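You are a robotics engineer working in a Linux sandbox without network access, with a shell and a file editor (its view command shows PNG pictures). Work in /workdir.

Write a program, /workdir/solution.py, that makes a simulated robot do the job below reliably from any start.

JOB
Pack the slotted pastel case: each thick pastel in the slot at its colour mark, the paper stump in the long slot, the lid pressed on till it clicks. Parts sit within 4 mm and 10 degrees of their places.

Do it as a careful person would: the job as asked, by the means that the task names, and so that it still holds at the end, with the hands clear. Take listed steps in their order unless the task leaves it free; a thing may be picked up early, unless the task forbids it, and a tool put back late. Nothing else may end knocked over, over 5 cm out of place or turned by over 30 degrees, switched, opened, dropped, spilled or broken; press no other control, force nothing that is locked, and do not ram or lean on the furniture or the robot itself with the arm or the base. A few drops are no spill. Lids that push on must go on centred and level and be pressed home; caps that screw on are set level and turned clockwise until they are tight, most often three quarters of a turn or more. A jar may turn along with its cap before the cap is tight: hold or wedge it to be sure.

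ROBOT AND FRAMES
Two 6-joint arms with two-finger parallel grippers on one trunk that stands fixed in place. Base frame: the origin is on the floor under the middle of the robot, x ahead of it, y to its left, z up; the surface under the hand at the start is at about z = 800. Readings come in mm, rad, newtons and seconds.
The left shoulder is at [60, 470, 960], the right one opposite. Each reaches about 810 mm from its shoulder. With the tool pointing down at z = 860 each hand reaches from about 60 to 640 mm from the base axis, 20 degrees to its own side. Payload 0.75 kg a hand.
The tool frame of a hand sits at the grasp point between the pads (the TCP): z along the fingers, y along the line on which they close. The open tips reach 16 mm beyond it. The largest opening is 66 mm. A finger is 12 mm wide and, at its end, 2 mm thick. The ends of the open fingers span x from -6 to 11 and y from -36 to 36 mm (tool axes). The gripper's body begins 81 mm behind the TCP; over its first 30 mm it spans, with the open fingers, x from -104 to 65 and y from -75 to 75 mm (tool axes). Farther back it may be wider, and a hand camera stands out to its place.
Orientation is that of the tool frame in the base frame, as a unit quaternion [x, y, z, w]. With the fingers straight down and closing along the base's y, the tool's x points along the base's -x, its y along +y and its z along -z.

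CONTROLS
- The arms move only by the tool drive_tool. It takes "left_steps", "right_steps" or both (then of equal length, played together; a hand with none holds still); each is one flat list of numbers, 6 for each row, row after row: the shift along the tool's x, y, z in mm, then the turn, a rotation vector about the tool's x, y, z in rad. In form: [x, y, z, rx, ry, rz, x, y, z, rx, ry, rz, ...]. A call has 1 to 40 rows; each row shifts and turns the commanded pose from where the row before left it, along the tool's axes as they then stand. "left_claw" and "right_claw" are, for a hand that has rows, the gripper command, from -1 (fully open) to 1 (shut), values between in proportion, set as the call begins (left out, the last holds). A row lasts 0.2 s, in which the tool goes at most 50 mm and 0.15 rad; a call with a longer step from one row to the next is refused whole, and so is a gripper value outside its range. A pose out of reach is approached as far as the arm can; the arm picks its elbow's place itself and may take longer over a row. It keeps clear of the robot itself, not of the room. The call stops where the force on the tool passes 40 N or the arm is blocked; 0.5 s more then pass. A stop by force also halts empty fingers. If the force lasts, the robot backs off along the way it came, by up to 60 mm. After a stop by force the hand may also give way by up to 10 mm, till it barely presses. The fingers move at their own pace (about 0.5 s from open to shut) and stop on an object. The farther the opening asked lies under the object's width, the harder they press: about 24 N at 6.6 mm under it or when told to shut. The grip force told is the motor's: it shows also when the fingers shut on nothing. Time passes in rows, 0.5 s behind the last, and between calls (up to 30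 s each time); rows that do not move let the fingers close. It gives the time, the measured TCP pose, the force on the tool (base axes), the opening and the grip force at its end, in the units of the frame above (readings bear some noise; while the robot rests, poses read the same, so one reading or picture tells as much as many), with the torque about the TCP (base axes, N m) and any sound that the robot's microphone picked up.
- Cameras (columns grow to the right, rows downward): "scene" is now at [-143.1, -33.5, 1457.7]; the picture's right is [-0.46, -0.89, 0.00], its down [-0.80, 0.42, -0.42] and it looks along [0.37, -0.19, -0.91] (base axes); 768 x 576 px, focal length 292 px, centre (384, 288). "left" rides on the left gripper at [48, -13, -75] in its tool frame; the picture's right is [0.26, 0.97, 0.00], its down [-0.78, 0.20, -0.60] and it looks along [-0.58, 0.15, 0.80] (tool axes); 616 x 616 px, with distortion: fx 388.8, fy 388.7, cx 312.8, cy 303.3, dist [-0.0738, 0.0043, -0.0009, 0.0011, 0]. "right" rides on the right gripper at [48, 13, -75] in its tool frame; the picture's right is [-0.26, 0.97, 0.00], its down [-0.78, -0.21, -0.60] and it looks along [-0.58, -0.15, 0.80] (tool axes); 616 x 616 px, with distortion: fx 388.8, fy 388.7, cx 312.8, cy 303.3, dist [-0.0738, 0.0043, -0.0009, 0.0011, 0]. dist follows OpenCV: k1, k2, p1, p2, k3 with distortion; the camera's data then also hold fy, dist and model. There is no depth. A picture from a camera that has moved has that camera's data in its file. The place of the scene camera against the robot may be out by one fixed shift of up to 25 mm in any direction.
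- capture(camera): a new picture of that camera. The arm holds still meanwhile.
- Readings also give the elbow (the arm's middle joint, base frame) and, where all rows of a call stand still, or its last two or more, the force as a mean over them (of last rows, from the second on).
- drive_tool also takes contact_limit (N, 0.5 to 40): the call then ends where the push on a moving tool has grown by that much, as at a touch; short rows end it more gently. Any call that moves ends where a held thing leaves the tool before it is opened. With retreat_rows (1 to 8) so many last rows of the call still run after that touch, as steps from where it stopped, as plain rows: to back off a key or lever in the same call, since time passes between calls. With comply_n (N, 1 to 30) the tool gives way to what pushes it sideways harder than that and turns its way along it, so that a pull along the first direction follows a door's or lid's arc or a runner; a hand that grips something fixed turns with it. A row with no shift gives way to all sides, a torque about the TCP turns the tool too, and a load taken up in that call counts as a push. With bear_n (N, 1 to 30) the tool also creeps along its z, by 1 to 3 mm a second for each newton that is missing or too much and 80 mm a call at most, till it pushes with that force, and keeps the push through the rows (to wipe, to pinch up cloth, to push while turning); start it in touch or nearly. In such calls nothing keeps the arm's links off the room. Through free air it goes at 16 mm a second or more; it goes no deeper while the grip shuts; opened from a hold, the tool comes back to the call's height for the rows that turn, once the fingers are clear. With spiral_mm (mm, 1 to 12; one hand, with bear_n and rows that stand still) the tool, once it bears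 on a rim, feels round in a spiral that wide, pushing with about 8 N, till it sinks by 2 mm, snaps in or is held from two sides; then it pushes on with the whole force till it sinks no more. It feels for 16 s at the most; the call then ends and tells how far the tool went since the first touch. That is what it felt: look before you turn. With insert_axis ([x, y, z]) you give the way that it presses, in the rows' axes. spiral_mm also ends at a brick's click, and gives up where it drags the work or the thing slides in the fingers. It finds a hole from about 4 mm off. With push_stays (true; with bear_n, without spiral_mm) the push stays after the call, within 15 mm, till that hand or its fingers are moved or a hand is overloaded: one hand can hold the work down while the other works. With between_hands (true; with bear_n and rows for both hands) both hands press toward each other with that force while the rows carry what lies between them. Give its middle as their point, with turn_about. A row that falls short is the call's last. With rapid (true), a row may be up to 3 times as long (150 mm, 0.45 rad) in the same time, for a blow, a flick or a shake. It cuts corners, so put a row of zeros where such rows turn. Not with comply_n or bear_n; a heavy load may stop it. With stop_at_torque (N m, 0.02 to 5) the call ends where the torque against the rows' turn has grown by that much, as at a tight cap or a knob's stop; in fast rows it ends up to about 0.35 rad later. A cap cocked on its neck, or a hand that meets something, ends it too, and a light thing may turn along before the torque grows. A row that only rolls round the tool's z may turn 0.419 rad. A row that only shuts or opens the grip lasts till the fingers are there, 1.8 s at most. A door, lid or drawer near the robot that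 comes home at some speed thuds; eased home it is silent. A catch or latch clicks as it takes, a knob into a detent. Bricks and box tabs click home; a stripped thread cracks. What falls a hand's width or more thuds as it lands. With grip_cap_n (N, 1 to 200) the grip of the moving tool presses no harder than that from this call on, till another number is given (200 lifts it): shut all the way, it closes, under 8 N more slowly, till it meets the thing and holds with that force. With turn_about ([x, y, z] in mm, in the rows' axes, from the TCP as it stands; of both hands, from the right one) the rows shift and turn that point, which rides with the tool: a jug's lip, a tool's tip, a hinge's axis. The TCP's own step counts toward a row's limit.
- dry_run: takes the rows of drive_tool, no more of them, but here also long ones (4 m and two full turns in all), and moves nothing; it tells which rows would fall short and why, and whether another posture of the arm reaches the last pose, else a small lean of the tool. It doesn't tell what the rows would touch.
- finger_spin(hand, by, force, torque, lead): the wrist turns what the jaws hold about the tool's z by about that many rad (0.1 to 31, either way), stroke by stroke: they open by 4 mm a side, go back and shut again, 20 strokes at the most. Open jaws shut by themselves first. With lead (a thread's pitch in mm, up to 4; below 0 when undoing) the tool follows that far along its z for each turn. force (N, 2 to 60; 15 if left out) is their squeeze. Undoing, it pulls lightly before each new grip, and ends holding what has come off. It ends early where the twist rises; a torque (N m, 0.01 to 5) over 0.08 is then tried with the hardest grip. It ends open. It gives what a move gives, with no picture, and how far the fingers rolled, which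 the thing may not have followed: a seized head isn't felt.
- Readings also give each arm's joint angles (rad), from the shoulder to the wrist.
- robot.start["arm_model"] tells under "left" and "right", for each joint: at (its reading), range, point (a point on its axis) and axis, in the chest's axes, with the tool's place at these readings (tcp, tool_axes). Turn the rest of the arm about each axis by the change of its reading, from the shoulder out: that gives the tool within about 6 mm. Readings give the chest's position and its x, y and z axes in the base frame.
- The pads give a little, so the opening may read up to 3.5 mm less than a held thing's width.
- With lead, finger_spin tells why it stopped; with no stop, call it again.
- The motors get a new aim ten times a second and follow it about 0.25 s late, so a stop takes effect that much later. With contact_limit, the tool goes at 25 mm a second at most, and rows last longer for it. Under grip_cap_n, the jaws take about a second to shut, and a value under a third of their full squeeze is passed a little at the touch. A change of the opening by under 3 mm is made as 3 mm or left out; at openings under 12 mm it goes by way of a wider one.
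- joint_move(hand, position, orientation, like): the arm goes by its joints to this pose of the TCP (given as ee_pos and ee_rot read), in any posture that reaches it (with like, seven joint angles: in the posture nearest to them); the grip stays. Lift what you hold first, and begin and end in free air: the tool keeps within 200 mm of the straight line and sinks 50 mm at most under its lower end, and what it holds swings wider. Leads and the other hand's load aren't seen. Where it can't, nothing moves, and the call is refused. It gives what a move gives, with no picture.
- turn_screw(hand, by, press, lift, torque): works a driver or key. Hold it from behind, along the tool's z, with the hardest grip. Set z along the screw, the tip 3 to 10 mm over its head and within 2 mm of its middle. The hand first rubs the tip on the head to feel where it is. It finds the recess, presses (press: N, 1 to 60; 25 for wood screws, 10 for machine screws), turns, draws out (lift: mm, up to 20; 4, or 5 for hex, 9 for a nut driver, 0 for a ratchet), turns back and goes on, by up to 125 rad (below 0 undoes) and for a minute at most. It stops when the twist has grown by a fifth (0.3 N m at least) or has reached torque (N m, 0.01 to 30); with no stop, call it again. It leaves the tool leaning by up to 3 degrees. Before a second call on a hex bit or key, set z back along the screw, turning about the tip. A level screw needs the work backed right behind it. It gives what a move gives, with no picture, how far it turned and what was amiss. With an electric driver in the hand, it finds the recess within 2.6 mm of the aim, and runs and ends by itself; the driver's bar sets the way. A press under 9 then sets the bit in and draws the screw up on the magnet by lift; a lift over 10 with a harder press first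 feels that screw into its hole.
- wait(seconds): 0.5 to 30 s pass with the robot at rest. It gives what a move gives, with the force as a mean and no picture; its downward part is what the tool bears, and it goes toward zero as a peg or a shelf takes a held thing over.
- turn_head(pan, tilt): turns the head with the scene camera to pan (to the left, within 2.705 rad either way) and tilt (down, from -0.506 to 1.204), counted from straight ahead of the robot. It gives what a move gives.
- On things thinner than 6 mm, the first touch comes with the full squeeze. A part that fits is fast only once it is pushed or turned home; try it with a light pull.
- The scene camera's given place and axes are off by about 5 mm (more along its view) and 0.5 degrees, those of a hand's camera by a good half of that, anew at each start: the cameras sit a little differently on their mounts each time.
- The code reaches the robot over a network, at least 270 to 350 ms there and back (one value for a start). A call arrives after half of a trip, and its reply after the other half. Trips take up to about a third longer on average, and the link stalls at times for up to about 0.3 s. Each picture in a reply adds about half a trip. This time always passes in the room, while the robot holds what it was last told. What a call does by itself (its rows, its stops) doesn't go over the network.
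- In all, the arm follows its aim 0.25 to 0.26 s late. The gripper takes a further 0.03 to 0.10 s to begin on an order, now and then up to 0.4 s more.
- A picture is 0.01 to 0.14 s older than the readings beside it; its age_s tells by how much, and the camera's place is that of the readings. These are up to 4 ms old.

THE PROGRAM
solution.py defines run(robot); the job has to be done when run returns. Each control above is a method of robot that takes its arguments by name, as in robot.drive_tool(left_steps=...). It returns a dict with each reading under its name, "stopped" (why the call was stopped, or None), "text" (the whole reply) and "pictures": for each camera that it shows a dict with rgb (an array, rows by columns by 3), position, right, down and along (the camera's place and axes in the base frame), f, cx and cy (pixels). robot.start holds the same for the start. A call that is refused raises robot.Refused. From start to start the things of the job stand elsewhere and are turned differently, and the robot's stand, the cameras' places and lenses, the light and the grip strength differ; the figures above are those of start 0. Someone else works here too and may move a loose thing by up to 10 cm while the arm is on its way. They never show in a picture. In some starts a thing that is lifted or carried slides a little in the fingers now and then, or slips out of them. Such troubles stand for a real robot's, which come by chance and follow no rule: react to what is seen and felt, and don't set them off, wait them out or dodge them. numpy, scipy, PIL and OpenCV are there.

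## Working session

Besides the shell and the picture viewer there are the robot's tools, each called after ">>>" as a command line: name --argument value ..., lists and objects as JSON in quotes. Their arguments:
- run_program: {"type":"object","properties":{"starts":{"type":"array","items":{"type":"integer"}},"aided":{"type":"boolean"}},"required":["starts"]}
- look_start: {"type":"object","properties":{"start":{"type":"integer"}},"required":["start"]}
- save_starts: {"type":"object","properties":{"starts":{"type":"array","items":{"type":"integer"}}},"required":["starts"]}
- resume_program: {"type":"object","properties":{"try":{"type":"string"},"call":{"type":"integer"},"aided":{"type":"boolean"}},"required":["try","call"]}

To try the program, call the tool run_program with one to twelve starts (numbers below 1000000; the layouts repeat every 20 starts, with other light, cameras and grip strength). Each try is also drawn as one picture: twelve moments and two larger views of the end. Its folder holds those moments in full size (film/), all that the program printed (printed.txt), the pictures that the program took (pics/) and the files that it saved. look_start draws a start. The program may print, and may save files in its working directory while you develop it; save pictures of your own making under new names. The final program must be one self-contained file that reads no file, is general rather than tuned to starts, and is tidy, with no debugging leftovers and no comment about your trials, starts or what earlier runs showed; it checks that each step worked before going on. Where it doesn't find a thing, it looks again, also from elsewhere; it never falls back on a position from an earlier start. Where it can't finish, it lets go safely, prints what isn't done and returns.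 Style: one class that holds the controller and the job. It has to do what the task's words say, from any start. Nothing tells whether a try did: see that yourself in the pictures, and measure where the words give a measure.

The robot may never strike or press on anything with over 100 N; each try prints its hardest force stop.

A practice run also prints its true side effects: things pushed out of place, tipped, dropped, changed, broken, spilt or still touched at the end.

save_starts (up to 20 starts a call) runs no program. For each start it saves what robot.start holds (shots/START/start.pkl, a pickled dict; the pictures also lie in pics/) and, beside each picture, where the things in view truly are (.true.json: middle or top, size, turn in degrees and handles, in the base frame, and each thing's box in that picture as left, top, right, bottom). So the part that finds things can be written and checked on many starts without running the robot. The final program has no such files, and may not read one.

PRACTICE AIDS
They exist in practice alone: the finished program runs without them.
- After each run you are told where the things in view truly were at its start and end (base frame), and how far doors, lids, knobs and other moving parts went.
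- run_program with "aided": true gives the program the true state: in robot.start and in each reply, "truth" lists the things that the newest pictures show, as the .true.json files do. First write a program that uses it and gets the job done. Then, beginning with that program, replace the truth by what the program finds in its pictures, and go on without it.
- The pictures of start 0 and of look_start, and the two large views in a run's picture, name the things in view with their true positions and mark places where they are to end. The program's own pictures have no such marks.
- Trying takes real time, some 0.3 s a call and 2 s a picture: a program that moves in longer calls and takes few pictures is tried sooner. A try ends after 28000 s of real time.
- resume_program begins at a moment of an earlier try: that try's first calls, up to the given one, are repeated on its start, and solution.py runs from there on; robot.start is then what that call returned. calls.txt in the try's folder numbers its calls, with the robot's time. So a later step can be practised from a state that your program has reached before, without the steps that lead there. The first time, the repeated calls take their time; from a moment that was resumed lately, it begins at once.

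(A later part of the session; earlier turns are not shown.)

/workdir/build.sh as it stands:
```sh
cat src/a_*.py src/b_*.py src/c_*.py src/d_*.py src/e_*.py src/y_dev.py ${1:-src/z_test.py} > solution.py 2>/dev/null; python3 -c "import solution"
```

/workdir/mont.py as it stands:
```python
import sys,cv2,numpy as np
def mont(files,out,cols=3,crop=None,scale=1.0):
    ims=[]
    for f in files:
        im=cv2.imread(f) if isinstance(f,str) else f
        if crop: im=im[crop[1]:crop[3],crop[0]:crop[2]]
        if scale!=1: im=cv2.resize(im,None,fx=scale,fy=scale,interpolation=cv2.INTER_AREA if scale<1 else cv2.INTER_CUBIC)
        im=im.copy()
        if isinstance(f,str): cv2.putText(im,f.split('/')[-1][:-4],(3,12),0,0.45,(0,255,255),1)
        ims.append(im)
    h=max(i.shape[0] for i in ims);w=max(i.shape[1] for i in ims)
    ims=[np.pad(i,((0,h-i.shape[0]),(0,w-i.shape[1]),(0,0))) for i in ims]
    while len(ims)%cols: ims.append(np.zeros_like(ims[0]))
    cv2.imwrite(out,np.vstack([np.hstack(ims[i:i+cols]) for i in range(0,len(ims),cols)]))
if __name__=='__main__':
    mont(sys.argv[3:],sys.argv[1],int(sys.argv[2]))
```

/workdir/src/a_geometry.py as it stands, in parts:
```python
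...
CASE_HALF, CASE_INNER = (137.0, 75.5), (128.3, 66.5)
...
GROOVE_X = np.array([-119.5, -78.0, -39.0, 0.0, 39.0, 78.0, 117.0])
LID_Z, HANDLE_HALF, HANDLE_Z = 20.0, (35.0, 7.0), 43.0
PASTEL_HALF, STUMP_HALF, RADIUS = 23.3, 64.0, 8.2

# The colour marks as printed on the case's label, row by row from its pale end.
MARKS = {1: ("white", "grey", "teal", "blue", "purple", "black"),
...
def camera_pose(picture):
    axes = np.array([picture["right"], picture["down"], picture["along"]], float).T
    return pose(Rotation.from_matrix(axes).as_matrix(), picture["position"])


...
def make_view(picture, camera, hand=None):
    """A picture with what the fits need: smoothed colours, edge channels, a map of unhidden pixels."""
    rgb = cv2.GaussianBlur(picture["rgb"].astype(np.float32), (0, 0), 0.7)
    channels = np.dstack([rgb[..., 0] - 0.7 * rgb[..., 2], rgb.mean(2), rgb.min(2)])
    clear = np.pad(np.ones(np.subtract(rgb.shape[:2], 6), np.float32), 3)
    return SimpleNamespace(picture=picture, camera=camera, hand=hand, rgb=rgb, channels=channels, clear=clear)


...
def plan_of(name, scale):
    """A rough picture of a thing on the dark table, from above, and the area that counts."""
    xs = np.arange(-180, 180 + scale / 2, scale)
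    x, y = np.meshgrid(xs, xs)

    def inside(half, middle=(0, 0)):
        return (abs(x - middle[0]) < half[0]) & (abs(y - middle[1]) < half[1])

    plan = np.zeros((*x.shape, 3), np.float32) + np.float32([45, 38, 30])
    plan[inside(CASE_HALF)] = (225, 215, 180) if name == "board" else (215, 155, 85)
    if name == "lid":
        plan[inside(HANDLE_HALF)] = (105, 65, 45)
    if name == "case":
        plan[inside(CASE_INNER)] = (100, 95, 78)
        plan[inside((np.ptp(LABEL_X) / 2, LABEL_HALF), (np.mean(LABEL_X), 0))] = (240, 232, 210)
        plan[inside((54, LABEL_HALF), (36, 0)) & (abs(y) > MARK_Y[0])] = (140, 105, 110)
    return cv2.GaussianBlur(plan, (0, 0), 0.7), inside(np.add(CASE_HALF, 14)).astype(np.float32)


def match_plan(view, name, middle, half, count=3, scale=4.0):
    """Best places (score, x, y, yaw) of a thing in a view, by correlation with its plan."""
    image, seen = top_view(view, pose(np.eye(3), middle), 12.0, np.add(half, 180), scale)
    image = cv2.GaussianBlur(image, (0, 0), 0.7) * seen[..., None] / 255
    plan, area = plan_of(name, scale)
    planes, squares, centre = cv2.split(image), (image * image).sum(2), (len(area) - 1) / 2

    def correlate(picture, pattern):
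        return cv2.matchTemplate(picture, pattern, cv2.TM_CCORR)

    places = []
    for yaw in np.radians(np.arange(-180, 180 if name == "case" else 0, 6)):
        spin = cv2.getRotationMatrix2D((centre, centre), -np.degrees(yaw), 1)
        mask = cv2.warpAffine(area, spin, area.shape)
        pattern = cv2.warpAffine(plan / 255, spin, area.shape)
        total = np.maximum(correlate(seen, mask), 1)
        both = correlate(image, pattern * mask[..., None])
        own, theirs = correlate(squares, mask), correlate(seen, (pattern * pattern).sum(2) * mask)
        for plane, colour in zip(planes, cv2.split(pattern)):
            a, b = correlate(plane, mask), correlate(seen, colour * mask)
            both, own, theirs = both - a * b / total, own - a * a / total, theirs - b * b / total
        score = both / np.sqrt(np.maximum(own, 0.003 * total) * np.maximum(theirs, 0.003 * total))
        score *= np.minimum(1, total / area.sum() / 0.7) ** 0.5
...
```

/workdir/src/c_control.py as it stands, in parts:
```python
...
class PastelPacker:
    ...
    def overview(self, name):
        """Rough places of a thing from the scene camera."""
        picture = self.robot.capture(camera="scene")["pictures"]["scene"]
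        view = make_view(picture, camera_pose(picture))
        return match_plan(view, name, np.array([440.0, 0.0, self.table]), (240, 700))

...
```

View /tmp/m.png

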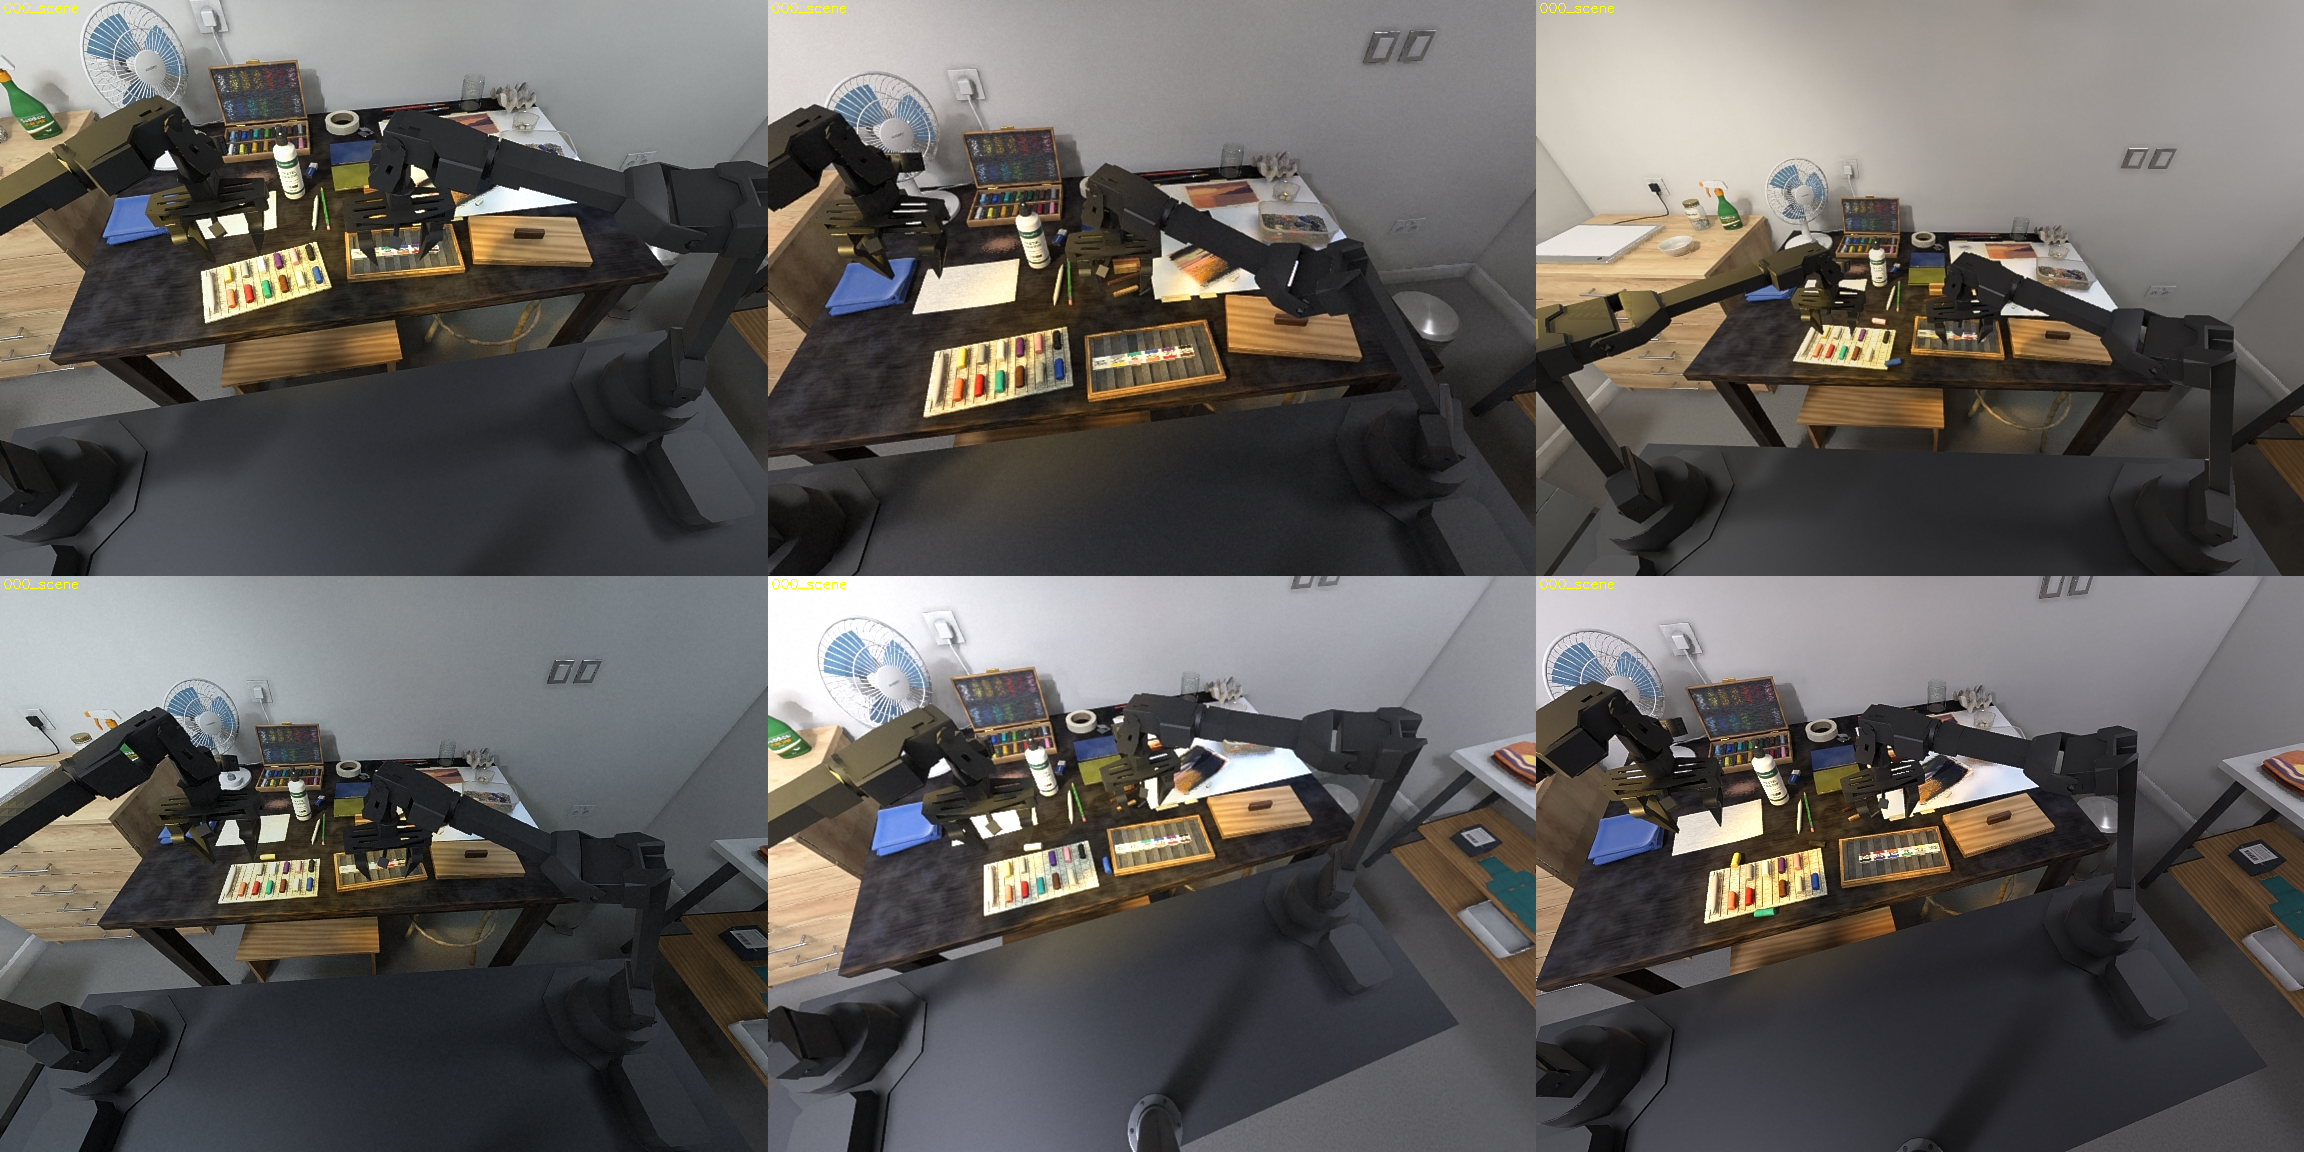

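```bash
cd /workdir && python3 - <<'E'
s=open('src/a_geometry.py').read()
s=s.replace('''    if name == "lid":
        plan[inside(HANDLE_HALF)] = (105, 65, 45)
''','''    if name == "board":
        for groove, row in product(GROOVE_X[1:], (-37, 37)):
            plan[inside((9, PASTEL_HALF), (groove, row))] = (150, 130, 105)
    if name == "lid":
        plan[inside(HANDLE_HALF)] = (105, 65, 45)
''')
s=s.replace('''    return cv2.GaussianBlur(plan, (0, 0), 0.7), inside(np.add(CASE_HALF, 14)).astype(np.float32)
''','''    return light_and_warmth(plan), inside(np.add(CASE_HALF, 14)).astype(np.float32)


def light_and_warmth(rgb):
    return cv2.GaussianBlur(np.dstack([rgb.mean(2), rgb[..., 0] - rgb[..., 2]]), (0, 0), 0.7) / 255
''')
s=s.replace("image = cv2.GaussianBlur(image, (0, 0), 0.7) * seen[..., None] / 255","image = light_and_warmth(image) * seen[..., None]")
s=s.replace("cv2.warpAffine(plan / 255, spin, area.shape)","cv2.warpAffine(plan, spin, area.shape)")
s=s.replace('''for yaw in np.radians(np.arange(-180, 180 if name == "case" else 0, 6)):''','''for yaw in np.radians(np.arange(-180, 0 if name == "lid" else 180, 6)):''')
open('src/a_geometry.py','w').write(s)
E
./build.sh; cat > t_plan.py <<'E'
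import pickle,json,time,sys
from solution import *
for n in range(20):
    st=pickle.load(open(f'shots/{n}/start.pkl','rb')); pic=st['pictures']['scene']
    T={t['name']:t for t in json.load(open(f'shots/{n}/pics/000_scene.true.json'))['things']}
    v=make_view(pic,camera_pose(pic)); out=[]
    for name,key in(('case','slotted pastel case'),('lid','pastel case lid'),('board','ribbed sorting board')):
        c=match_plan(v,name,np.array([440.,0,800]),(240,700))
        t=T.get(key)
        out.append(name+' '+' '.join(('*' if t and np.hypot(p[1]-t['centre'][0],p[2]-t['centre'][1])<30 else '')+f'{p[0]:.2f}({p[1]:.0f},{p[2]:.0f},{np.degrees(p[3]):.0f})' for p in c))
    print(n,' | '.join(out))
E
python3 t_plan.py
```

```text
0 case *0.78(380,-220,-90) *0.62(380,-220,90) *0.48(376,-188,96) | lid *0.79(356,-520,-84) 0.74(352,624,-180) 0.66(352,624,-6) | board 0.78(556,-656,-90) 0.76(352,624,-180) 0.74(352,-520,-84)
1 case *0.75(428,-124,-84) *0.65(424,-124,96) 0.57(400,188,-102) | lid *0.82(412,-448,-78) 0.71(596,-568,-90) 0.66(400,192,-102) | board 0.78(596,-568,-90) 0.78(408,-448,-78) *0.72(400,192,-102)
2 case *0.82(340,-160,-84) 0.65(332,-116,96) 0.42(312,-148,-108) | lid *0.83(344,-452,-90) 0.59(364,688,-180) 0.56(436,700,-162) | board 0.80(560,-580,-90) 0.60(364,688,-180) 0.58(436,700,-162)
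3 case *0.60(468,-152,-96) 0.59(432,176,102) 0.58(432,172,-78) | lid 0.74(432,172,-78) *0.66(464,-464,-96) 0.62(404,660,-180) | board 0.79(432,172,-78) 0.64(536,700,-138) 0.63(408,660,-180)
4 case *0.82(480,-168,-96) 0.66(464,620,-174) *0.62(480,-140,84) | lid *0.77(488,-480,-84) 0.75(440,156,-96) 0.52(240,540,-114) | board *0.81(440,156,-96) 0.79(672,-596,-90) 0.73(488,-480,-84)
5 case *0.83(344,-192,-96) *0.67(340,-192,84) 0.54(348,-164,78) | lid *0.74(372,-516,-96) 0.73(540,-632,-90) 0.62(476,700,-138) | board 0.81(540,-632,-90) 0.65(476,700,-138) 0.57(364,648,-180)
6 case *0.83(356,-160,-90) *0.66(356,-160,90) 0.51(360,-128,84) | lid *0.77(380,-460,-96) 0.67(360,676,-180) 0.64(552,-588,-84) | board 0.80(552,-588,-90) 0.73(380,-460,-96) 0.68(360,676,-180)
7 case *0.76(432,-56,-90) 0.61(380,264,84) *0.58(432,-56,90) | lid *0.84(408,-368,-90) 0.46(488,-132,-180) 0.45(620,376,-72) | board 0.79(408,-368,-90) *0.73(380,264,-96) 0.49(620,376,-72)
8 case *0.82(324,-72,-90) *0.69(324,-68,90) 0.65(320,-28,96) | lid 0.64(336,240,-84) 0.62(588,332,-90) *0.61(356,-380,-108) | board 0.69(584,356,-84) 0.59(352,-380,-108) 0.48(592,-180,-6)
9 case *0.60(528,-96,-96) 0.58(488,236,84) 0.50(220,-528,-54) | lid 0.73(488,236,-96) *0.62(520,-400,-102) 0.56(224,-528,-54) | board *0.77(488,236,-96) 0.64(224,-528,-54) 0.59(252,560,-126)
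10 case *0.83(456,-128,-96) *0.67(456,-128,84) 0.60(460,-84,78) | lid *0.77(428,-452,-84) *0.46(428,-456,-108) 0.45(668,-264,-18) | board 0.72(424,-452,-84) 0.56(648,296,-72) 0.48(668,-264,-18)
11 case *0.71(480,-172,-96) *0.62(480,-172,84) *0.60(488,-140,78) | lid *0.79(488,-472,-90) 0.49(404,168,-102) 0.49(368,680,-54) | board *0.79(412,164,-90) 0.55(212,524,-114) 0.51(368,680,-54)
12 case *0.86(416,-104,84) *0.65(416,-104,-96) 0.53(448,684,-162) | lid *0.82(448,-412,-84) 0.49(632,336,-72) 0.47(632,332,-102) | board 0.77(448,-412,-84) *0.73(412,212,-90) 0.59(640,340,-78)
13 case *0.76(444,-196,-96) *0.63(448,-192,84) 0.50(452,-152,78) | lid *0.81(436,-504,-84) 0.57(612,-620,-96) 0.55(416,640,-174) | board 0.76(432,-504,-84) 0.75(616,-620,-90) 0.57(416,640,-174)
14 case *0.77(508,-196,84) *0.70(508,-196,-96) 0.51(496,108,96) | lid *0.77(528,-508,-96) 0.67(492,644,-180) 0.60(496,648,-6) | board 0.73(528,-508,-96) 0.70(492,644,-180) *0.65(492,108,-90)
15 case *0.80(356,-84,102) *0.61(356,-88,-78) 0.58(364,236,-84) | lid *0.81(324,-396,-84) 0.47(564,-212,-24) 0.47(572,340,-108) | board 0.77(324,-396,-84) 0.68(576,324,-90) 0.51(572,340,-66)
16 case 0.56(492,292,90) 0.55(492,292,-90) *0.54(520,-36,-84) | lid 0.64(488,292,-90) 0.54(232,596,-126) 0.53(252,-228,-78) | board *0.69(488,292,-90) 0.61(232,596,-126) 0.57(252,-224,-78)
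17 case *0.83(380,-152,-96) *0.63(380,-152,84) 0.50(572,-592,90) | lid *0.79(404,-460,-90) 0.71(348,156,-96) 0.63(572,-596,-84) | board 0.79(572,-592,-90) *0.74(348,156,-96) 0.61(592,292,-78)
18 case *0.74(468,-188,-90) 0.59(456,144,102) 0.57(468,-152,90) | lid *0.83(468,-492,-90) 0.72(456,144,-78) 0.58(444,664,-180) | board 0.79(468,-492,-90) *0.75(456,144,-78) 0.58(460,664,-180)
19 case *0.81(468,-160,-96) 0.66(472,-116,84) 0.56(452,192,96) | lid *0.82(428,-456,-90) 0.64(448,680,-180) 0.62(452,192,-78) | board 0.78(424,-456,-90) 0.66(448,680,-180) *0.65(452,192,-78)bash: ./build.sh: Permission denied
```

```bash
cd /workdir && chmod +x build.sh && ./build.sh; python3 t_plan.py
```

```text
0 case *0.74(380,-220,-90) *0.62(380,-220,90) 0.39(356,628,-180) | lid *0.74(352,-516,-84) 0.73(352,624,-180) 0.67(352,624,-6) | board 0.70(556,-656,90) 0.69(556,-656,-90) *0.69(352,100,-96)
1 case *0.72(428,-124,-84) *0.64(424,-124,96) 0.43(400,188,-102) | lid *0.77(408,-444,-78) 0.62(392,700,-180) 0.55(396,700,-6) | board 0.70(596,-568,90) 0.70(596,-568,-90) *0.70(400,188,-102)
2 case *0.77(336,-160,-84) *0.64(336,-156,96) 0.34(544,296,-114) | lid *0.78(344,-452,-90) 0.59(364,688,-180) 0.54(436,700,-162) | board 0.70(560,-580,90) *0.69(332,176,-84) 0.69(560,-580,-90)
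3 case *0.58(468,-152,-96) *0.48(468,-152,84) 0.47(432,176,102) | lid 0.63(432,172,-78) 0.61(404,660,-180) *0.61(464,-460,-96) | board 0.78(432,172,-78) 0.74(432,172,102) 0.58(536,700,-138)
4 case *0.76(476,-168,-96) *0.61(476,-168,84) 0.51(464,620,-174) | lid *0.73(488,-480,-84) 0.46(464,680,-180) *0.41(476,-480,-108) | board *0.79(440,152,84) *0.76(440,152,-96) 0.70(672,-596,-90)
5 case *0.78(340,-196,-96) *0.66(340,-192,84) 0.41(632,76,-174) | lid *0.70(372,-516,-96) 0.58(476,700,-138) 0.55(364,648,-180) | board 0.71(540,-628,90) 0.71(540,-632,-90) 0.59(476,700,-138)
6 case *0.78(356,-160,-90) *0.65(356,-160,90) 0.34(552,260,-108) | lid *0.76(380,-460,-96) 0.66(364,680,-180) 0.58(356,676,-6) | board 0.71(552,-584,90) 0.71(552,-588,-90) 0.59(352,676,-180)
7 case *0.72(432,-56,-90) *0.58(432,-56,90) 0.49(380,264,84) | lid *0.78(408,-364,-90) 0.43(672,36,-180) 0.42(676,40,-6) | board *0.74(380,264,-96) *0.71(380,264,84) 0.65(408,-368,-90)
8 case *0.75(324,-72,-90) *0.65(324,-68,90) 0.39(424,700,-156) | lid *0.58(356,-380,-108) 0.55(336,240,-84) 0.53(588,360,-90) | board 0.67(336,236,-84) 0.64(332,268,96) 0.62(588,360,90)
9 case *0.55(532,-96,-96) 0.46(488,236,84) 0.43(216,-520,-54) | lid *0.69(524,-400,-96) *0.44(540,-412,-126) 0.44(476,240,-114) | board *0.75(488,236,-96) *0.75(488,232,84) 0.56(220,-524,126)
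10 case *0.77(456,-128,-96) *0.65(456,-128,84) 0.42(472,-52,72) | lid *0.71(428,-452,-84) 0.45(428,-448,-108) *0.40(420,-452,-60) | board 0.59(424,-452,-84) 0.58(424,-452,96) 0.53(652,308,102)
11 case *0.66(480,-172,-96) *0.58(480,-172,84) 0.42(416,164,90) | lid *0.73(488,-472,-90) 0.45(368,680,-54) 0.42(368,664,-30) | board *0.75(412,160,-90) *0.73(412,160,90) 0.46(208,516,-114)
12 case *0.81(416,-104,84) *0.65(416,-104,-96) 0.43(340,-692,156) | lid *0.77(448,-412,-84) 0.41(424,212,-66) 0.39(424,216,-108) | board *0.68(412,208,90) *0.68(412,208,-90) 0.64(448,-412,-84)
13 case *0.69(448,-196,-96) *0.59(448,-192,84) 0.39(680,80,-174) | lid *0.74(432,-500,-84) 0.53(412,640,-174) 0.50(452,640,-168) | board *0.62(376,112,-90) 0.62(432,-504,-84) 0.61(432,-504,96)
14 case *0.70(508,-196,84) *0.65(508,-196,-96) 0.41(228,-612,-54) | lid *0.74(528,-508,-96) 0.64(492,644,-180) 0.58(496,648,-6) | board 0.67(528,-508,84) 0.66(528,-508,-96) *0.63(496,104,-90)
15 case *0.76(356,-84,102) *0.61(356,-88,-78) 0.45(364,236,-84) | lid *0.76(324,-396,-84) *0.45(336,-396,-108) *0.42(328,-388,-60) | board *0.73(364,236,-84) *0.69(364,236,96) 0.62(576,324,-90)
16 case *0.49(520,-36,-84) 0.45(492,292,90) 0.44(492,288,-90) | lid *0.51(532,-352,-90) 0.49(248,-224,-84) 0.46(280,112,-102) | board *0.70(488,288,-90) *0.68(488,288,90) 0.52(228,592,-126)
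17 case *0.80(380,-152,-96) *0.65(380,-152,84) 0.42(600,264,-84) | lid *0.73(404,-456,-90) 0.56(380,684,-180) 0.51(380,680,-6) | board *0.70(348,152,84) *0.70(348,156,-96) 0.70(572,-592,90)
18 case *0.66(468,-188,-90) *0.51(472,-188,90) 0.46(456,144,102) | lid *0.79(468,-492,-90) 0.67(456,144,-78) 0.58(444,664,-180) | board *0.72(456,144,-78) *0.72(456,144,102) 0.67(468,-492,90)
19 case *0.74(468,-160,-96) *0.58(468,-156,84) 0.49(472,-116,78) | lid *0.76(424,-456,-90) 0.62(464,680,-180) 0.54(440,680,-6) | board *0.70(452,188,-84) *0.68(452,188,96) 0.66(424,-456,-90)
```

```bash
cd /workdir && python3 - <<'E'
s=open('src/a_geometry.py').read()
s=s.replace('''np.arange(-180, 0 if name == "lid" else 180, 6)''','''np.arange(-180, 180 if name == "case" else 0, 6)''')
s=s.replace('''# The colour marks as''','''# Where a thing has to be for the arm that works on it: middle and half sizes.
REACH = {"board": ((430, 210), (200, 280)), "case": ((430, -100), (200, 280)), "lid": ((430, -420), (200, 240))}

# The colour marks as''')
open('src/a_geometry.py','w').write(s)
s=open('src/c_control.py').read()
s=s.replace('''        return match_plan(view, name, np.array([440.0, 0.0, self.table]), (240, 700))''','''        middle, half = REACH[name]
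        return match_plan(view, name, np.r_[middle, self.table], half)''')
open('src/c_control.py','w').write(s)
s=open('t_plan.py').read()
s=s.replace("np.array([440.,0,800]),(240,700)","np.r_[REACH[name][0],800.],REACH[name][1]")
open('t_plan.py','w').write(s)
E
./build.sh; python3 t_plan.py
```

```text
0 case *0.74(382,-220,-90) *0.61(382,-220,90) 0.32(350,-212,-114) | lid *0.74(354,-516,-84) *0.44(354,-524,-108) *0.35(346,-524,-60) | board *0.67(350,102,-96) 0.54(582,210,-90) 0.40(338,90,-120)
1 case *0.72(426,-124,-84) *0.65(426,-124,96) 0.37(494,-180,-174) | lid *0.77(410,-444,-78) 0.52(594,-568,-96) *0.44(410,-440,-102) | board *0.69(402,190,-102) 0.47(630,298,-78) *0.37(406,206,-126)
2 case *0.78(338,-160,-84) *0.63(338,-156,96) 0.34(602,-200,-12) | lid *0.78(342,-452,-90) *0.43(346,-456,-114) *0.39(346,-456,-66) | board *0.69(330,178,-84) 0.49(578,282,-96) *0.46(354,194,-66)
3 case *0.58(470,-152,-96) *0.49(470,-152,84) 0.48(434,172,102) | lid *0.61(462,-460,-96) 0.34(526,-384,-180) 0.33(230,-304,-72) | board 0.77(434,170,-78) 0.39(434,186,-54) 0.39(426,186,-102)
4 case *0.77(478,-168,-96) *0.62(478,-168,84) *0.34(450,-160,-120) | lid *0.73(486,-480,-84) *0.41(478,-480,-108) *0.35(470,-480,-60) | board *0.78(442,154,-96) 0.42(230,490,-132) *0.38(446,138,-120)
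5 case *0.80(342,-196,-96) *0.67(342,-192,84) 0.41(630,76,-174) | lid *0.70(374,-516,-96) 0.34(426,-452,-6) *0.33(370,-508,-72) | board *0.71(334,134,-90) *0.39(362,154,-72) 0.37(326,150,-114)
6 case *0.78(358,-160,-90) *0.65(358,-160,90) 0.33(598,-200,-12) | lid *0.76(382,-460,-96) 0.37(442,-392,-180) 0.35(442,-396,-6) | board 0.68(342,162,-90) 0.50(578,266,-78) 0.48(562,266,-102)
7 case *0.73(434,-56,-90) *0.59(434,-56,90) 0.36(498,-108,-174) | lid *0.78(410,-364,-90) *0.36(398,-364,-114) 0.35(354,-296,-180) | board *0.74(378,262,-96) 0.50(630,378,-84) 0.36(614,362,-60)
8 case *0.75(322,-72,-90) *0.65(322,-68,90) 0.33(610,-140,-12) | lid *0.58(354,-380,-108) 0.42(546,-228,-84) 0.38(418,-324,-12) | board 0.67(338,238,-84) 0.62(586,334,-90) 0.44(586,346,-66)
9 case *0.55(530,-96,-96) *0.45(530,-96,84) 0.34(286,-264,-78) | lid *0.69(526,-400,-96) *0.44(542,-412,-126) 0.42(274,-248,-72) | board *0.74(490,234,-96) *0.43(502,250,-72) *0.38(494,218,-120)
10 case *0.77(454,-128,-96) *0.66(454,-128,84) 0.42(470,-52,72) | lid *0.72(426,-452,-84) *0.45(426,-448,-108) *0.40(422,-452,-60) | board *0.57(394,194,-90) 0.41(630,290,-66) 0.39(630,294,-102)
11 case *0.66(482,-172,-96) *0.58(482,-172,84) 0.42(414,164,90) | lid *0.73(486,-472,-90) *0.36(482,-480,-66) 0.34(534,-412,-6) | board *0.74(414,158,-90) *0.39(426,174,-66) *0.35(414,174,-114)
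12 case *0.81(418,-104,84) *0.65(418,-104,-96) 0.35(418,-152,-84) | lid *0.77(450,-412,-84) *0.35(430,-408,-108) 0.34(390,-348,-174) | board *0.68(414,210,-90) 0.47(630,330,-72) 0.47(630,326,-102)
13 case *0.69(446,-196,-96) *0.58(446,-192,84) 0.37(446,-64,96) | lid *0.74(434,-504,-84) *0.35(418,-496,-108) 0.35(366,-440,-174) | board *0.62(378,110,-90) 0.41(622,234,-102) 0.39(406,130,-72)
14 case *0.69(510,-196,84) *0.64(506,-196,-96) 0.29(290,-328,-72) | lid *0.74(530,-508,-96) *0.44(522,-512,-72) *0.35(514,-512,-120) | board *0.63(494,106,-90) 0.45(246,458,-132) 0.38(510,122,-66)
15 case *0.76(358,-84,102) *0.61(358,-88,-78) 0.34(494,-372,-90) | lid *0.75(326,-396,-84) *0.45(334,-396,-108) *0.42(326,-388,-60) | board *0.74(362,238,-84) 0.62(578,326,-90) 0.43(574,338,-66)
16 case *0.50(522,-36,-84) 0.40(518,0,96) 0.39(630,-368,-102) | lid *0.51(530,-352,-90) 0.48(250,-224,-84) 0.42(250,-232,-60) | board *0.71(490,290,-90) *0.39(486,302,-66) *0.38(498,266,-114)
17 case *0.80(382,-152,-96) *0.64(382,-152,84) 0.34(618,-176,0) | lid *0.74(402,-456,-90) 0.34(454,-380,-174) *0.32(394,-460,-114) | board *0.70(346,154,-96) 0.60(598,270,-84) 0.44(578,282,-108)
18 case *0.67(470,-188,-90) *0.52(470,-188,90) 0.45(458,144,102) | lid *0.78(466,-492,-90) *0.41(454,-492,-66) *0.38(454,-496,-114) | board *0.71(458,142,-78) 0.37(466,158,-54) 0.35(442,158,-102)
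19 case *0.74(466,-160,-96) *0.59(466,-156,84) 0.49(474,-116,78) | lid *0.76(426,-456,-90) *0.44(426,-460,-66) *0.38(430,-456,-114) | board *0.69(454,190,-84) *0.37(462,206,-60) *0.35(450,202,-108)
```

>>> run_program --starts '[0,8,16]' --aided true

```text
start 0: the program ran to its end; ended at 146 s after 93 calls; force stops 0; side effects: none; picture: runs/004_start0/film.png
truly, at the start (base frame, mm): slotted pastel case middle [388.0, -211.0, 810.0], turned -90.0 degrees; thick cream pastel middle [321.0, 39.0, 814.0], turned -6.0 degrees; thick yellow pastel middle [412.0, 186.0, 814.0], turned -6.0 degrees; thick pink pastel middle [395.0, 31.0, 814.0], turned -6.0 degrees; thick orange pastel middle [339.0, 194.0, 814.0], turned -6.0 degrees; thick red pastel middle [334.0, 155.0, 814.0], turned -6.0 degrees; thick brown pastel middle [326.0, 78.0, 814.0], turned -6.0 degrees; thick white pastel middle [403.0, 109.0, 814.0], turned -6.0 degrees; thick grey pastel middle [421.0, 147.0, 814.0], turned 177.0 degrees; thick teal pastel middle [330.0, 117.0, 814.0], turned -6.0 degrees; thick blue pastel middle [317.0, 0.0, 814.0], turned -6.0 degrees; thick purple pastel middle [399.0, 70.0, 814.0], turned -6.0 degrees; thick black pastel middle [390.0, -8.0, 814.0], turned -6.0 degrees; thick paper stump middle [380.0, 231.0, 814.0], turned -6.0 degrees; pastel case lid middle [355.0, -507.0, 821.0], turned -87.0 degrees; ribbed sorting board middle [367.0, 113.0, 805.0], turned -96.0 degrees
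truly, at the end (base frame, mm): slotted pastel case middle [388.0, -211.0, 810.0], turned -90.0 degrees; thick cream pastel middle [321.0, 39.0, 814.0], turned -6.0 degrees; thick yellow pastel middle [412.0, 186.0, 814.0], turned -6.0 degrees; thick pink pastel middle [395.0, 31.0, 814.0], turned -6.0 degrees; thick orange pastel middle [339.0, 194.0, 814.0], turned -6.0 degrees; thick red pastel middle [334.0, 155.0, 814.0], turned -6.0 degrees; thick brown pastel middle [326.0, 78.0, 814.0], turned -6.0 degrees; thick white pastel middle [403.0, 109.0, 814.0], turned -6.0 degrees; thick grey pastel middle [421.0, 147.0, 814.0], turned 177.0 degrees; thick teal pastel middle [330.0, 117.0, 814.0], turned -6.0 degrees; thick blue pastel middle [317.0, 0.0, 814.0], turned -6.0 degrees; thick purple pastel middle [399.0, 70.0, 814.0], turned -6.0 degrees; thick black pastel middle [390.0, -8.0, 814.0], turned -6.0 degrees; thick paper stump middle [380.0, 231.0, 814.0], turned -6.0 degrees; pastel case lid middle [355.0, -507.0, 821.0], turned -87.0 degrees; ribbed sorting board middle [367.0, 113.0, 805.0], turned -96.0 degrees
truly, parts that move: fixative pump slides from 0 (shut) to 6 (open) mm: -0 at the start, -0 to -0 on the way, -0 at the end

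  pic6 right {'case': (249, 249, 1.0, 52, '')}
  pic7 right {'case': (244, 246, 0.99, 34, '')}
  pic8 right {'case': (212, 214, 0.99, 14, '')}
  pic10 left {}
  pic11 left {}
  afresh board left pic 11 [ 14.   18.  -17.1] 105 130 0.64
  pic12 left {'board': None}
  afresh board left pic 13 [-11.8 -29.8   1.5] 84 91 0.91
  pic13 left {'case': None, 'board': (84, 91, 0.91, 2, 'A')}
  afresh board left pic 14 [ 0.7 40.1  7. ] 89 95 0.92
  pic14 left {'case': None, 'board': (89, 95, 0.92, 25, 'A')}
  pic15 left {'case': None, 'board': (79, 92, 0.81, 2, '')}
left [ 61.8   1.1   3.  -69.7  22.6 -24.5] [-2.   1.4  3.5] sd [ 7.   6.6 11.7  3.   7.8 12.1]
right [ -5.7  26.7 -24.2 -17.5  18.9 -35.9] [-1.9  0.3 -0.1] sd [10.4  3.3  4.3  1.6  3.4  5. ]
case [ 392.7 -213.1  -91. ] [388.0, -211.0, 810.0] -90.0 797.6634770078023
board [590.6 247.5 -92.7] [367.0, 113.0, 805.0] -96.0 797.6634770078023
lid [ 359.2 -511.6  -87.9] [355.0, -507.0, 821.0] -87.0 797.6634770078023
left 570 [0.4 4.2 2.2] [0.7 0.8 4.5] [0.6 0.5 7.3] [ 1.8 -0.   6.9] [0.8 0.6 1.7]
  pic16 left {'board': (61, 61, 1.0, 5, '')}
left 509 [ 0.5 -1.   6.6] [ 1.2 -0.1  4.5] [ 1.8 -0.   4.3] [2.4 1.4 3.1] [ 0.1  1.1 -0. ]
  pic17 left {'board': None}
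left 573 [ 0.9  2.6 -0.1] [ 0.3  0.4 -0.9] [-0.4  0.4 -1.2] [-0.7  0.6 -1.1] [0.6 0.2 0.8]
  pic18 left {'board': (35, 36, 0.96, 4, '')}
left 569 [1.2 1.  4. ] [0.8 1.5 0.2] [0.  1.8 0. ] [-0.   0.8  1.6] [ 0.5  1.2 -0.1]
  pic19 left {'board': (28, 28, 1.0, 1, '')}
left 569 [ 0.1 -0.2  2.6] [ 1.9 -0.4  2.8] [0.4 0.8 2.4] [1.5 0.7 2. ] [1.2 1.4 1.7]
  pic20 left {'board': None}
[[  0.7 -26.4  -3.6  -8.8  -7.8  -1.1]
 [  3.9   5.5   6.9  -0.2   5.2   5.9]]
right 353 [1.2 0.2 0.4] [-0.5 -1.1  0.7] [ 0.7 -0.2  0.7] [-0.1 -0.3 -0.6] [0.9 0.1 0.8]
  pic21 right {'case': (149, 153, 0.96, 16, '')}
right 351 [-0.3 -0.1 -0.1] [ 0.1 -0.1 -0.3] [ 0.6 -0.5 -0.1] [ 0.4 -0.4 -0.2] [ 0.8  1.6 -0.2]
  pic22 right {'case': (134, 137, 0.97, 11, '')}
right 377 [ 0.4 -0.3  1.5] [-0.3  0.3  0.7] [ 0.  -0.1  0.6] [ 0.  -0.   0.5] [ 0.2 -0.2 -0.8]
  pic23 right {'case': (159, 161, 0.98, 2, '')}
right 392 [-0.4  1.4 -2.2] [0.2 1.  0.2] [-0.6  0.3 -0.1] [ 0.8 -0.2  0.1] [ 0.6 -0.4  0.2]
  pic24 right {'case': (129, 129, 1.0, 3, '')}
right 449 [ 0.7 -0.7  1. ] [-0.4  0.5  1.6] [0.1 0.1 0.7] [-0.3  0.5  0.9] [-1.  -0.6 -1.5]
  pic25 right {'case': (151, 153, 0.98, 10, '')}
[[ -2.7 -16.5  -6.8  -5.4  -3.9  -2. ]
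 [  2.1  10.1   4.9   5.5   0.8   1.9]]
every row is in reach
cpu 5 pics 25

start 8: the program ran to its end; ended at 152 s after 93 calls; force stops 0; side effects: none; picture: runs/004_start8/film.png
truly, at the start (base frame, mm): slotted pastel case middle [327.0, -83.0, 810.0], turned -88.0 degrees; thick cream pastel middle [317.0, 147.0, 814.0], turned 6.0 degrees; thick yellow pastel middle [374.0, 310.0, 814.0], turned 6.0 degrees; thick pink pastel middle [391.0, 155.0, 814.0], turned 6.0 degrees; thick orange pastel middle [301.0, 302.0, 814.0], turned 6.0 degrees; thick red pastel middle [305.0, 263.0, 814.0], turned 6.0 degrees; thick brown pastel middle [313.0, 186.0, 814.0], turned 6.0 degrees; thick white pastel middle [382.0, 233.0, 814.0], turned 6.0 degrees; thick grey pastel middle [378.0, 272.0, 814.0], turned 6.0 degrees; thick teal pastel middle [309.0, 225.0, 814.0], turned 6.0 degrees; thick blue pastel middle [321.0, 108.0, 814.0], turned 6.0 degrees; thick purple pastel middle [387.0, 194.0, 814.0], turned 6.0 degrees; thick black pastel middle [395.0, 116.0, 814.0], turned 6.0 degrees; thick paper stump middle [333.0, 347.0, 814.0], turned 6.0 degrees; pastel case lid middle [369.0, -398.0, 821.0], turned -103.0 degrees; oak moulding sample middle [530.0, -45.0, 805.0], turned 108.0 degrees
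truly, at the end (base frame, mm): slotted pastel case middle [327.0, -83.0, 810.0], turned -88.0 degrees; thick cream pastel middle [317.0, 147.0, 814.0], turned 6.0 degrees; thick yellow pastel middle [374.0, 310.0, 814.0], turned 6.0 degrees; thick pink pastel middle [391.0, 155.0, 814.0], turned 6.0 degrees; thick orange pastel middle [301.0, 302.0, 814.0], turned 6.0 degrees; thick red pastel middle [305.0, 263.0, 814.0], turned 6.0 degrees; thick brown pastel middle [313.0, 186.0, 814.0], turned 6.0 degrees; thick white pastel middle [382.0, 233.0, 814.0], turned 6.0 degrees; thick grey pastel middle [378.0, 272.0, 814.0], turned 6.0 degrees; thick teal pastel middle [309.0, 225.0, 814.0], turned 6.0 degrees; thick blue pastel middle [321.0, 108.0, 814.0], turned 6.0 degrees; thick purple pastel middle [387.0, 194.0, 814.0], turned 6.0 degrees; thick black pastel middle [395.0, 116.0, 814.0], turned 6.0 degrees; thick paper stump middle [333.0, 347.0, 814.0], turned 6.0 degrees; pastel case lid middle [369.0, -398.0, 821.0], turned -103.0 degrees; ribbed sorting board middle [346.0, 229.0, 805.0], turned -84.0 degrees
.69, 11, '')}
  pic6 right {'case': (250, 253, 0.98, 51, '')}
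  pic7 right {'case': (245, 248, 0.98, 44, '')}
  pic8 right {'case': (218, 220, 0.99, 14, '')}
  pic10 left {}
  pic11 left {}
  afresh board left pic 11 [-8.1 29.2  5.5] 114 132 0.56
  pic12 left {'board': None}
  pic13 left {'case': None, 'board': (87, 118, 0.58, 5, '')}
  afresh board left pic 14 [  3.6 -33.    0.6] 123 123 1.0
  pic14 left {'case': None, 'board': (123, 123, 1.0, 3, 'A')}
  pic15 left {'case': None, 'board': (97, 97, 1.0, 1, '')}
left [ -1.5  12.2  -0.1  -5.6 -10.3 -70.8] [ 0.9 -2.7  3. ] sd [10.6  5.5  6.4  2.1  4.   7. ]
right [ 10.3  37.8 -24.4 -19.7  17.8 122.6] [ 0.6 -0.1 -0. ] sd [10.   2.8  3.9  1.5  3.   4.9]
case [323.9 -77.7 -87.7] [327.0, -83.0, 810.0] -88.0 794.092835642191
board [347.9 230.  -82.7] [346.0, 229.0, 805.0] -84.0 794.092835642191
lid [ 373.4 -396.3 -102.4] [369.0, -398.0, 821.0] -103.0 794.092835642191
left 390 [ 1.8 -0.3  0.1] [ 0.6 -0.3  0. ] [-0.3 -0.5 -0.6] [-0.2 -0.4  0.8] [ 0.2 -0.   1.2]
  pic16 left {'board': (58, 67, 0.87, 3, '')}
left 289 [-1.   0.1 -2.6] [ 1.5 -0.6 -0.5] [-0.6  0.6 -0.9] [ 0.1 -0.   0. ] [ 0.7 -0.2 -0.2]
  pic17 left {'board': (75, 86, 0.81, 4, '')}
left 456 [ 0.6 -1.1  1.7] [-0.1  0.3 -0.1] [ 0.1 -0.3  0.5] [-0.1 -0.1  0. ] [-0.  -0.4  2.8]
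  pic18 left {'board': (35, 35, 1.0, 2, '')}
left 413 [ 0.1 -0.1  3.2] [-0.1 -0.6  3.1] [0.4 0.1 1.7] [-1.2  1.3 -0.7] [ 0.1 -0.6 -0. ]
  pic19 left {'board': None}
left 419 [-1.9 -1.5  1. ] [-0.  -0.2  0.9] [ 0.1 -0.6  0.9] [-0.6  0.1 -0.3] [-0.6 -0.5  1.6]
  pic20 left {'board': (25, 25, 1.0, 0, '')}
[[ -1.6 -21.1  -6.2  -4.2  -7.6  -3.1]
 [  4.6   8.5  10.    2.1   3.8   3.9]]
right 404 [-0.1  0.1  1. ] [-0.4 -0.8  0.1] [0.6 1.6 1.4] [-0.   0.7  0.6] [ 0.5 -0.2 -0.8]
  pic21 right {'case': (140, 145, 0.91, 22, '')}
right 399 [ 1.4 -1.3 -0.6] [ 0.9 -1.3 -0.5] [0.1 0.3 0. ] [ 0.3 -0.2 -0.1] [ 0.2  0.  -0.3]
  pic22 right {'case': (131, 132, 0.98, 10, '')}
right 427 [-0.9  1.6 -0.3] [-0.5  0.6 -0.5] [ 0.2 -0.  -0.3] [ 0.2 -0.  -0.4] [1.1 0.  1. ]
  pic23 right {'case': (153, 158, 0.94, 1, '')}
right 429 [-1.  -0.1  1.4] [-1.2  0.7  0.4] [-0.6  0.8  0.4] [-0.1 -1.8 -0. ] [-1.   1.   0.9]
  pic24 right {'case': (146, 150, 0.96, 6, '')}
right 510 [ 1.2 -0.4  0.1] [ 1.1 -0.8 -0. ] [ 0.1 -0.7  0.3] [ 0.9 -0.1 -0.5] [0.1 0.2 1.2]
  pic25 right {'case': (157, 157, 1.0, 20, '')}
[[ -1.9 -10.7 -12.2  -6.3  -4.2   0.5]
 [  4.8  13.8   3.3   1.9   4.5   3.5]]
every row is in reach
cpu 5 pics 25

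start 16: the program ran to its end; ended at 27 s after 16 calls; force stops 0; side effects: none; picture: runs/004_start16/film.png
truly, at the start (base frame, mm): slotted pastel case middle [534.0, -44.0, 810.0], turned -83.0 degrees; thick cream pastel middle [470.0, 204.0, 814.0], turned 2.0 degrees; thick yellow pastel middle [600.0, 314.0, 808.0], turned 90.0 degrees; thick pink pastel middle [544.0, 207.0, 814.0], turned 2.0 degrees; thick orange pastel middle [466.0, 360.0, 814.0], turned 2.0 degrees; thick red pastel middle [467.0, 321.0, 814.0], turned 2.0 degrees; thick brown pastel middle [469.0, 243.0, 814.0], turned 2.0 degrees; thick white pastel middle [541.0, 285.0, 814.0], turned 2.0 degrees; thick grey pastel middle [541.0, 324.0, 814.0], turned 2.0 degrees; thick teal pastel middle [468.0, 282.0, 814.0], turned 2.0 degrees; thick blue pastel middle [471.0, 165.0, 814.0], turned 2.0 degrees; thick purple pastel middle [543.0, 245.0, 814.0], turned 2.0 degrees; thick black pastel middle [545.0, 168.0, 814.0], turned 2.0 degrees; thick paper stump middle [501.0, 402.0, 814.0], turned 2.0 degrees; pastel case lid middle [547.0, -356.0, 821.0], turned -92.0 degrees; ribbed sorting board middle [505.0, 283.0, 805.0], turned -88.0 degrees
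truly, at the end (base frame, mm): slotted pastel case middle [534.0, -44.0, 810.0], turned -83.0 degrees; thick cream pastel middle [470.0, 204.0, 814.0], turned 2.0 degrees; thick yellow pastel middle [600.0, 314.0, 808.0], turned 90.0 degrees; thick pink pastel middle [544.0, 207.0, 814.0], turned 2.0 degrees; thick orange pastel middle [466.0, 360.0, 814.0], turned 2.0 degrees; thick red pastel middle [467.0, 321.0, 814.0], turned 2.0 degrees; thick brown pastel middle [469.0, 243.0, 814.0], turned 2.0 degrees; thick white pastel middle [541.0, 285.0, 814.0], turned 2.0 degrees; thick grey pastel middle [541.0, 324.0, 814.0], turned 2.0 degrees; thick teal pastel middle [468.0, 282.0, 814.0], turned 2.0 degrees; thick blue pastel middle [471.0, 165.0, 814.0], turned 2.0 degrees; thick purple pastel middle [543.0, 245.0, 814.0], turned 2.0 degrees; thick black pastel middle [545.0, 168.0, 814.0], turned 2.0 degrees; thick paper stump middle [501.0, 402.0, 814.0], turned 2.0 degrees; pastel case lid middle [547.0, -356.0, 821.0], turned -92.0 degrees; cream pastel middle [688.0, -274.0, 807.0], turned -52.0 degrees
  pic2 right {}
  afresh case right pic 2 [ 8.1 -9.  -1.3] 258 265 0.95
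  pic4 right {}
  afresh lid right pic 4 [12.8 -7.6 -2.2] 164 172 0.93
  afresh lid right pic 5 [-1.5 -0.2  0.8] 57 86 0.64
  pic5 right {'lid': (57, 86, 0.64, 9, 'A')}
  pic6 right {'lid': (149, 150, 0.93, 11, '')}
  pic7 right {'lid': (135, 141, 0.75, 4, '')}
  pic8 right {'lid': (121, 132, 0.83, 2, '')}
Traceback (most recent call last):
  File "solution.py", line 696, in run
    p.locate('right','case'); p.locate('right','lid'); p.calibrate('right','case','lid')
                                                       ~~~~~~~~~~~^^^^^^^^^^^^^^^^^^^^^^
  File "solution.py", line 655, in calibrate
    raise RuntimeError(f"the {hand} fingers were not seen clearly")
RuntimeError: the right fingers were not seen clearly
cpu 2 pics 8
```

```bash
cd /workdir && head -12 runs/004_start0/printed.txt; head -8 runs/004_start8/printed.txt; ls runs/004_start0/pics | head -8; python3 - <<'E'
from mont import mont
import glob
def P(r,n): return sorted(glob.glob(f'runs/{r}/pics/*.png'))
a=P('004_start0',0);b=P('004_start8',0);c=P('004_start16',0)
print(a[:14])
mont([a[i] for i in (9,10,11,12)]+[b[i] for i in (9,10,11,12)]+[c[i] for i in (4,5,6,7)],'/tmp/m.png',4,scale=0.7)
E
```

```text
  pic2 right {}
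  afresh case right pic 2 [ 0.5 11.  -2.3] 260 264 0.97
  pic4 right {}
  afresh lid right pic 4 [ 8.8  5.7 -7.8] 174 177 0.97
  pic5 right {'lid': (68, 86, 0.73, 25, '')}
  pic6 right {'case': (249, 249, 1.0, 52, '')}
  pic7 right {'case': (244, 246, 0.99, 34, '')}
  pic8 right {'case': (212, 214, 0.99, 14, '')}
  pic10 left {}
  pic11 left {}
  afresh board left pic 11 [ 14.   18.  -17.1] 105 130 0.64
  pic12 left {'board': None}
  pic2 right {}
  afresh case right pic 2 [ 0.7 -9.   4.1] 270 271 0.99
  pic4 right {}
  afresh lid right pic 4 [  9.1 -10.7   1.1] 163 174 0.92
  pic5 right {'lid': (63, 84, 0.69, 11, '')}
  pic6 right {'case': (250, 253, 0.98, 51, '')}
  pic7 right {'case': (245, 248, 0.98, 44, '')}
  pic8 right {'case': (218, 220, 0.99, 14, '')}
000_left.json
000_left.png
000_right.json
000_right.png
000_scene.json
000_scene.png
004_scene.json
004_scene.png
['runs/004_start0/pics/000_left.png', 'runs/004_start0/pics/000_right.png', 'runs/004_start0/pics/000_scene.png', 'runs/004_start0/pics/004_scene.png', 'runs/004_start0/pics/006_right.png', 'runs/004_start0/pics/007_scene.png', 'runs/004_start0/pics/009_right.png', 'runs/004_start0/pics/012_right.png', 'runs/004_start0/pics/014_right.png', 'runs/004_start0/pics/017_right.png', 'runs/004_start0/pics/019_right.png', 'runs/004_start0/pics/022_scene.png', 'runs/004_start0/pics/024_left.png', 'runs/004_start0/pics/027_left.png']
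```

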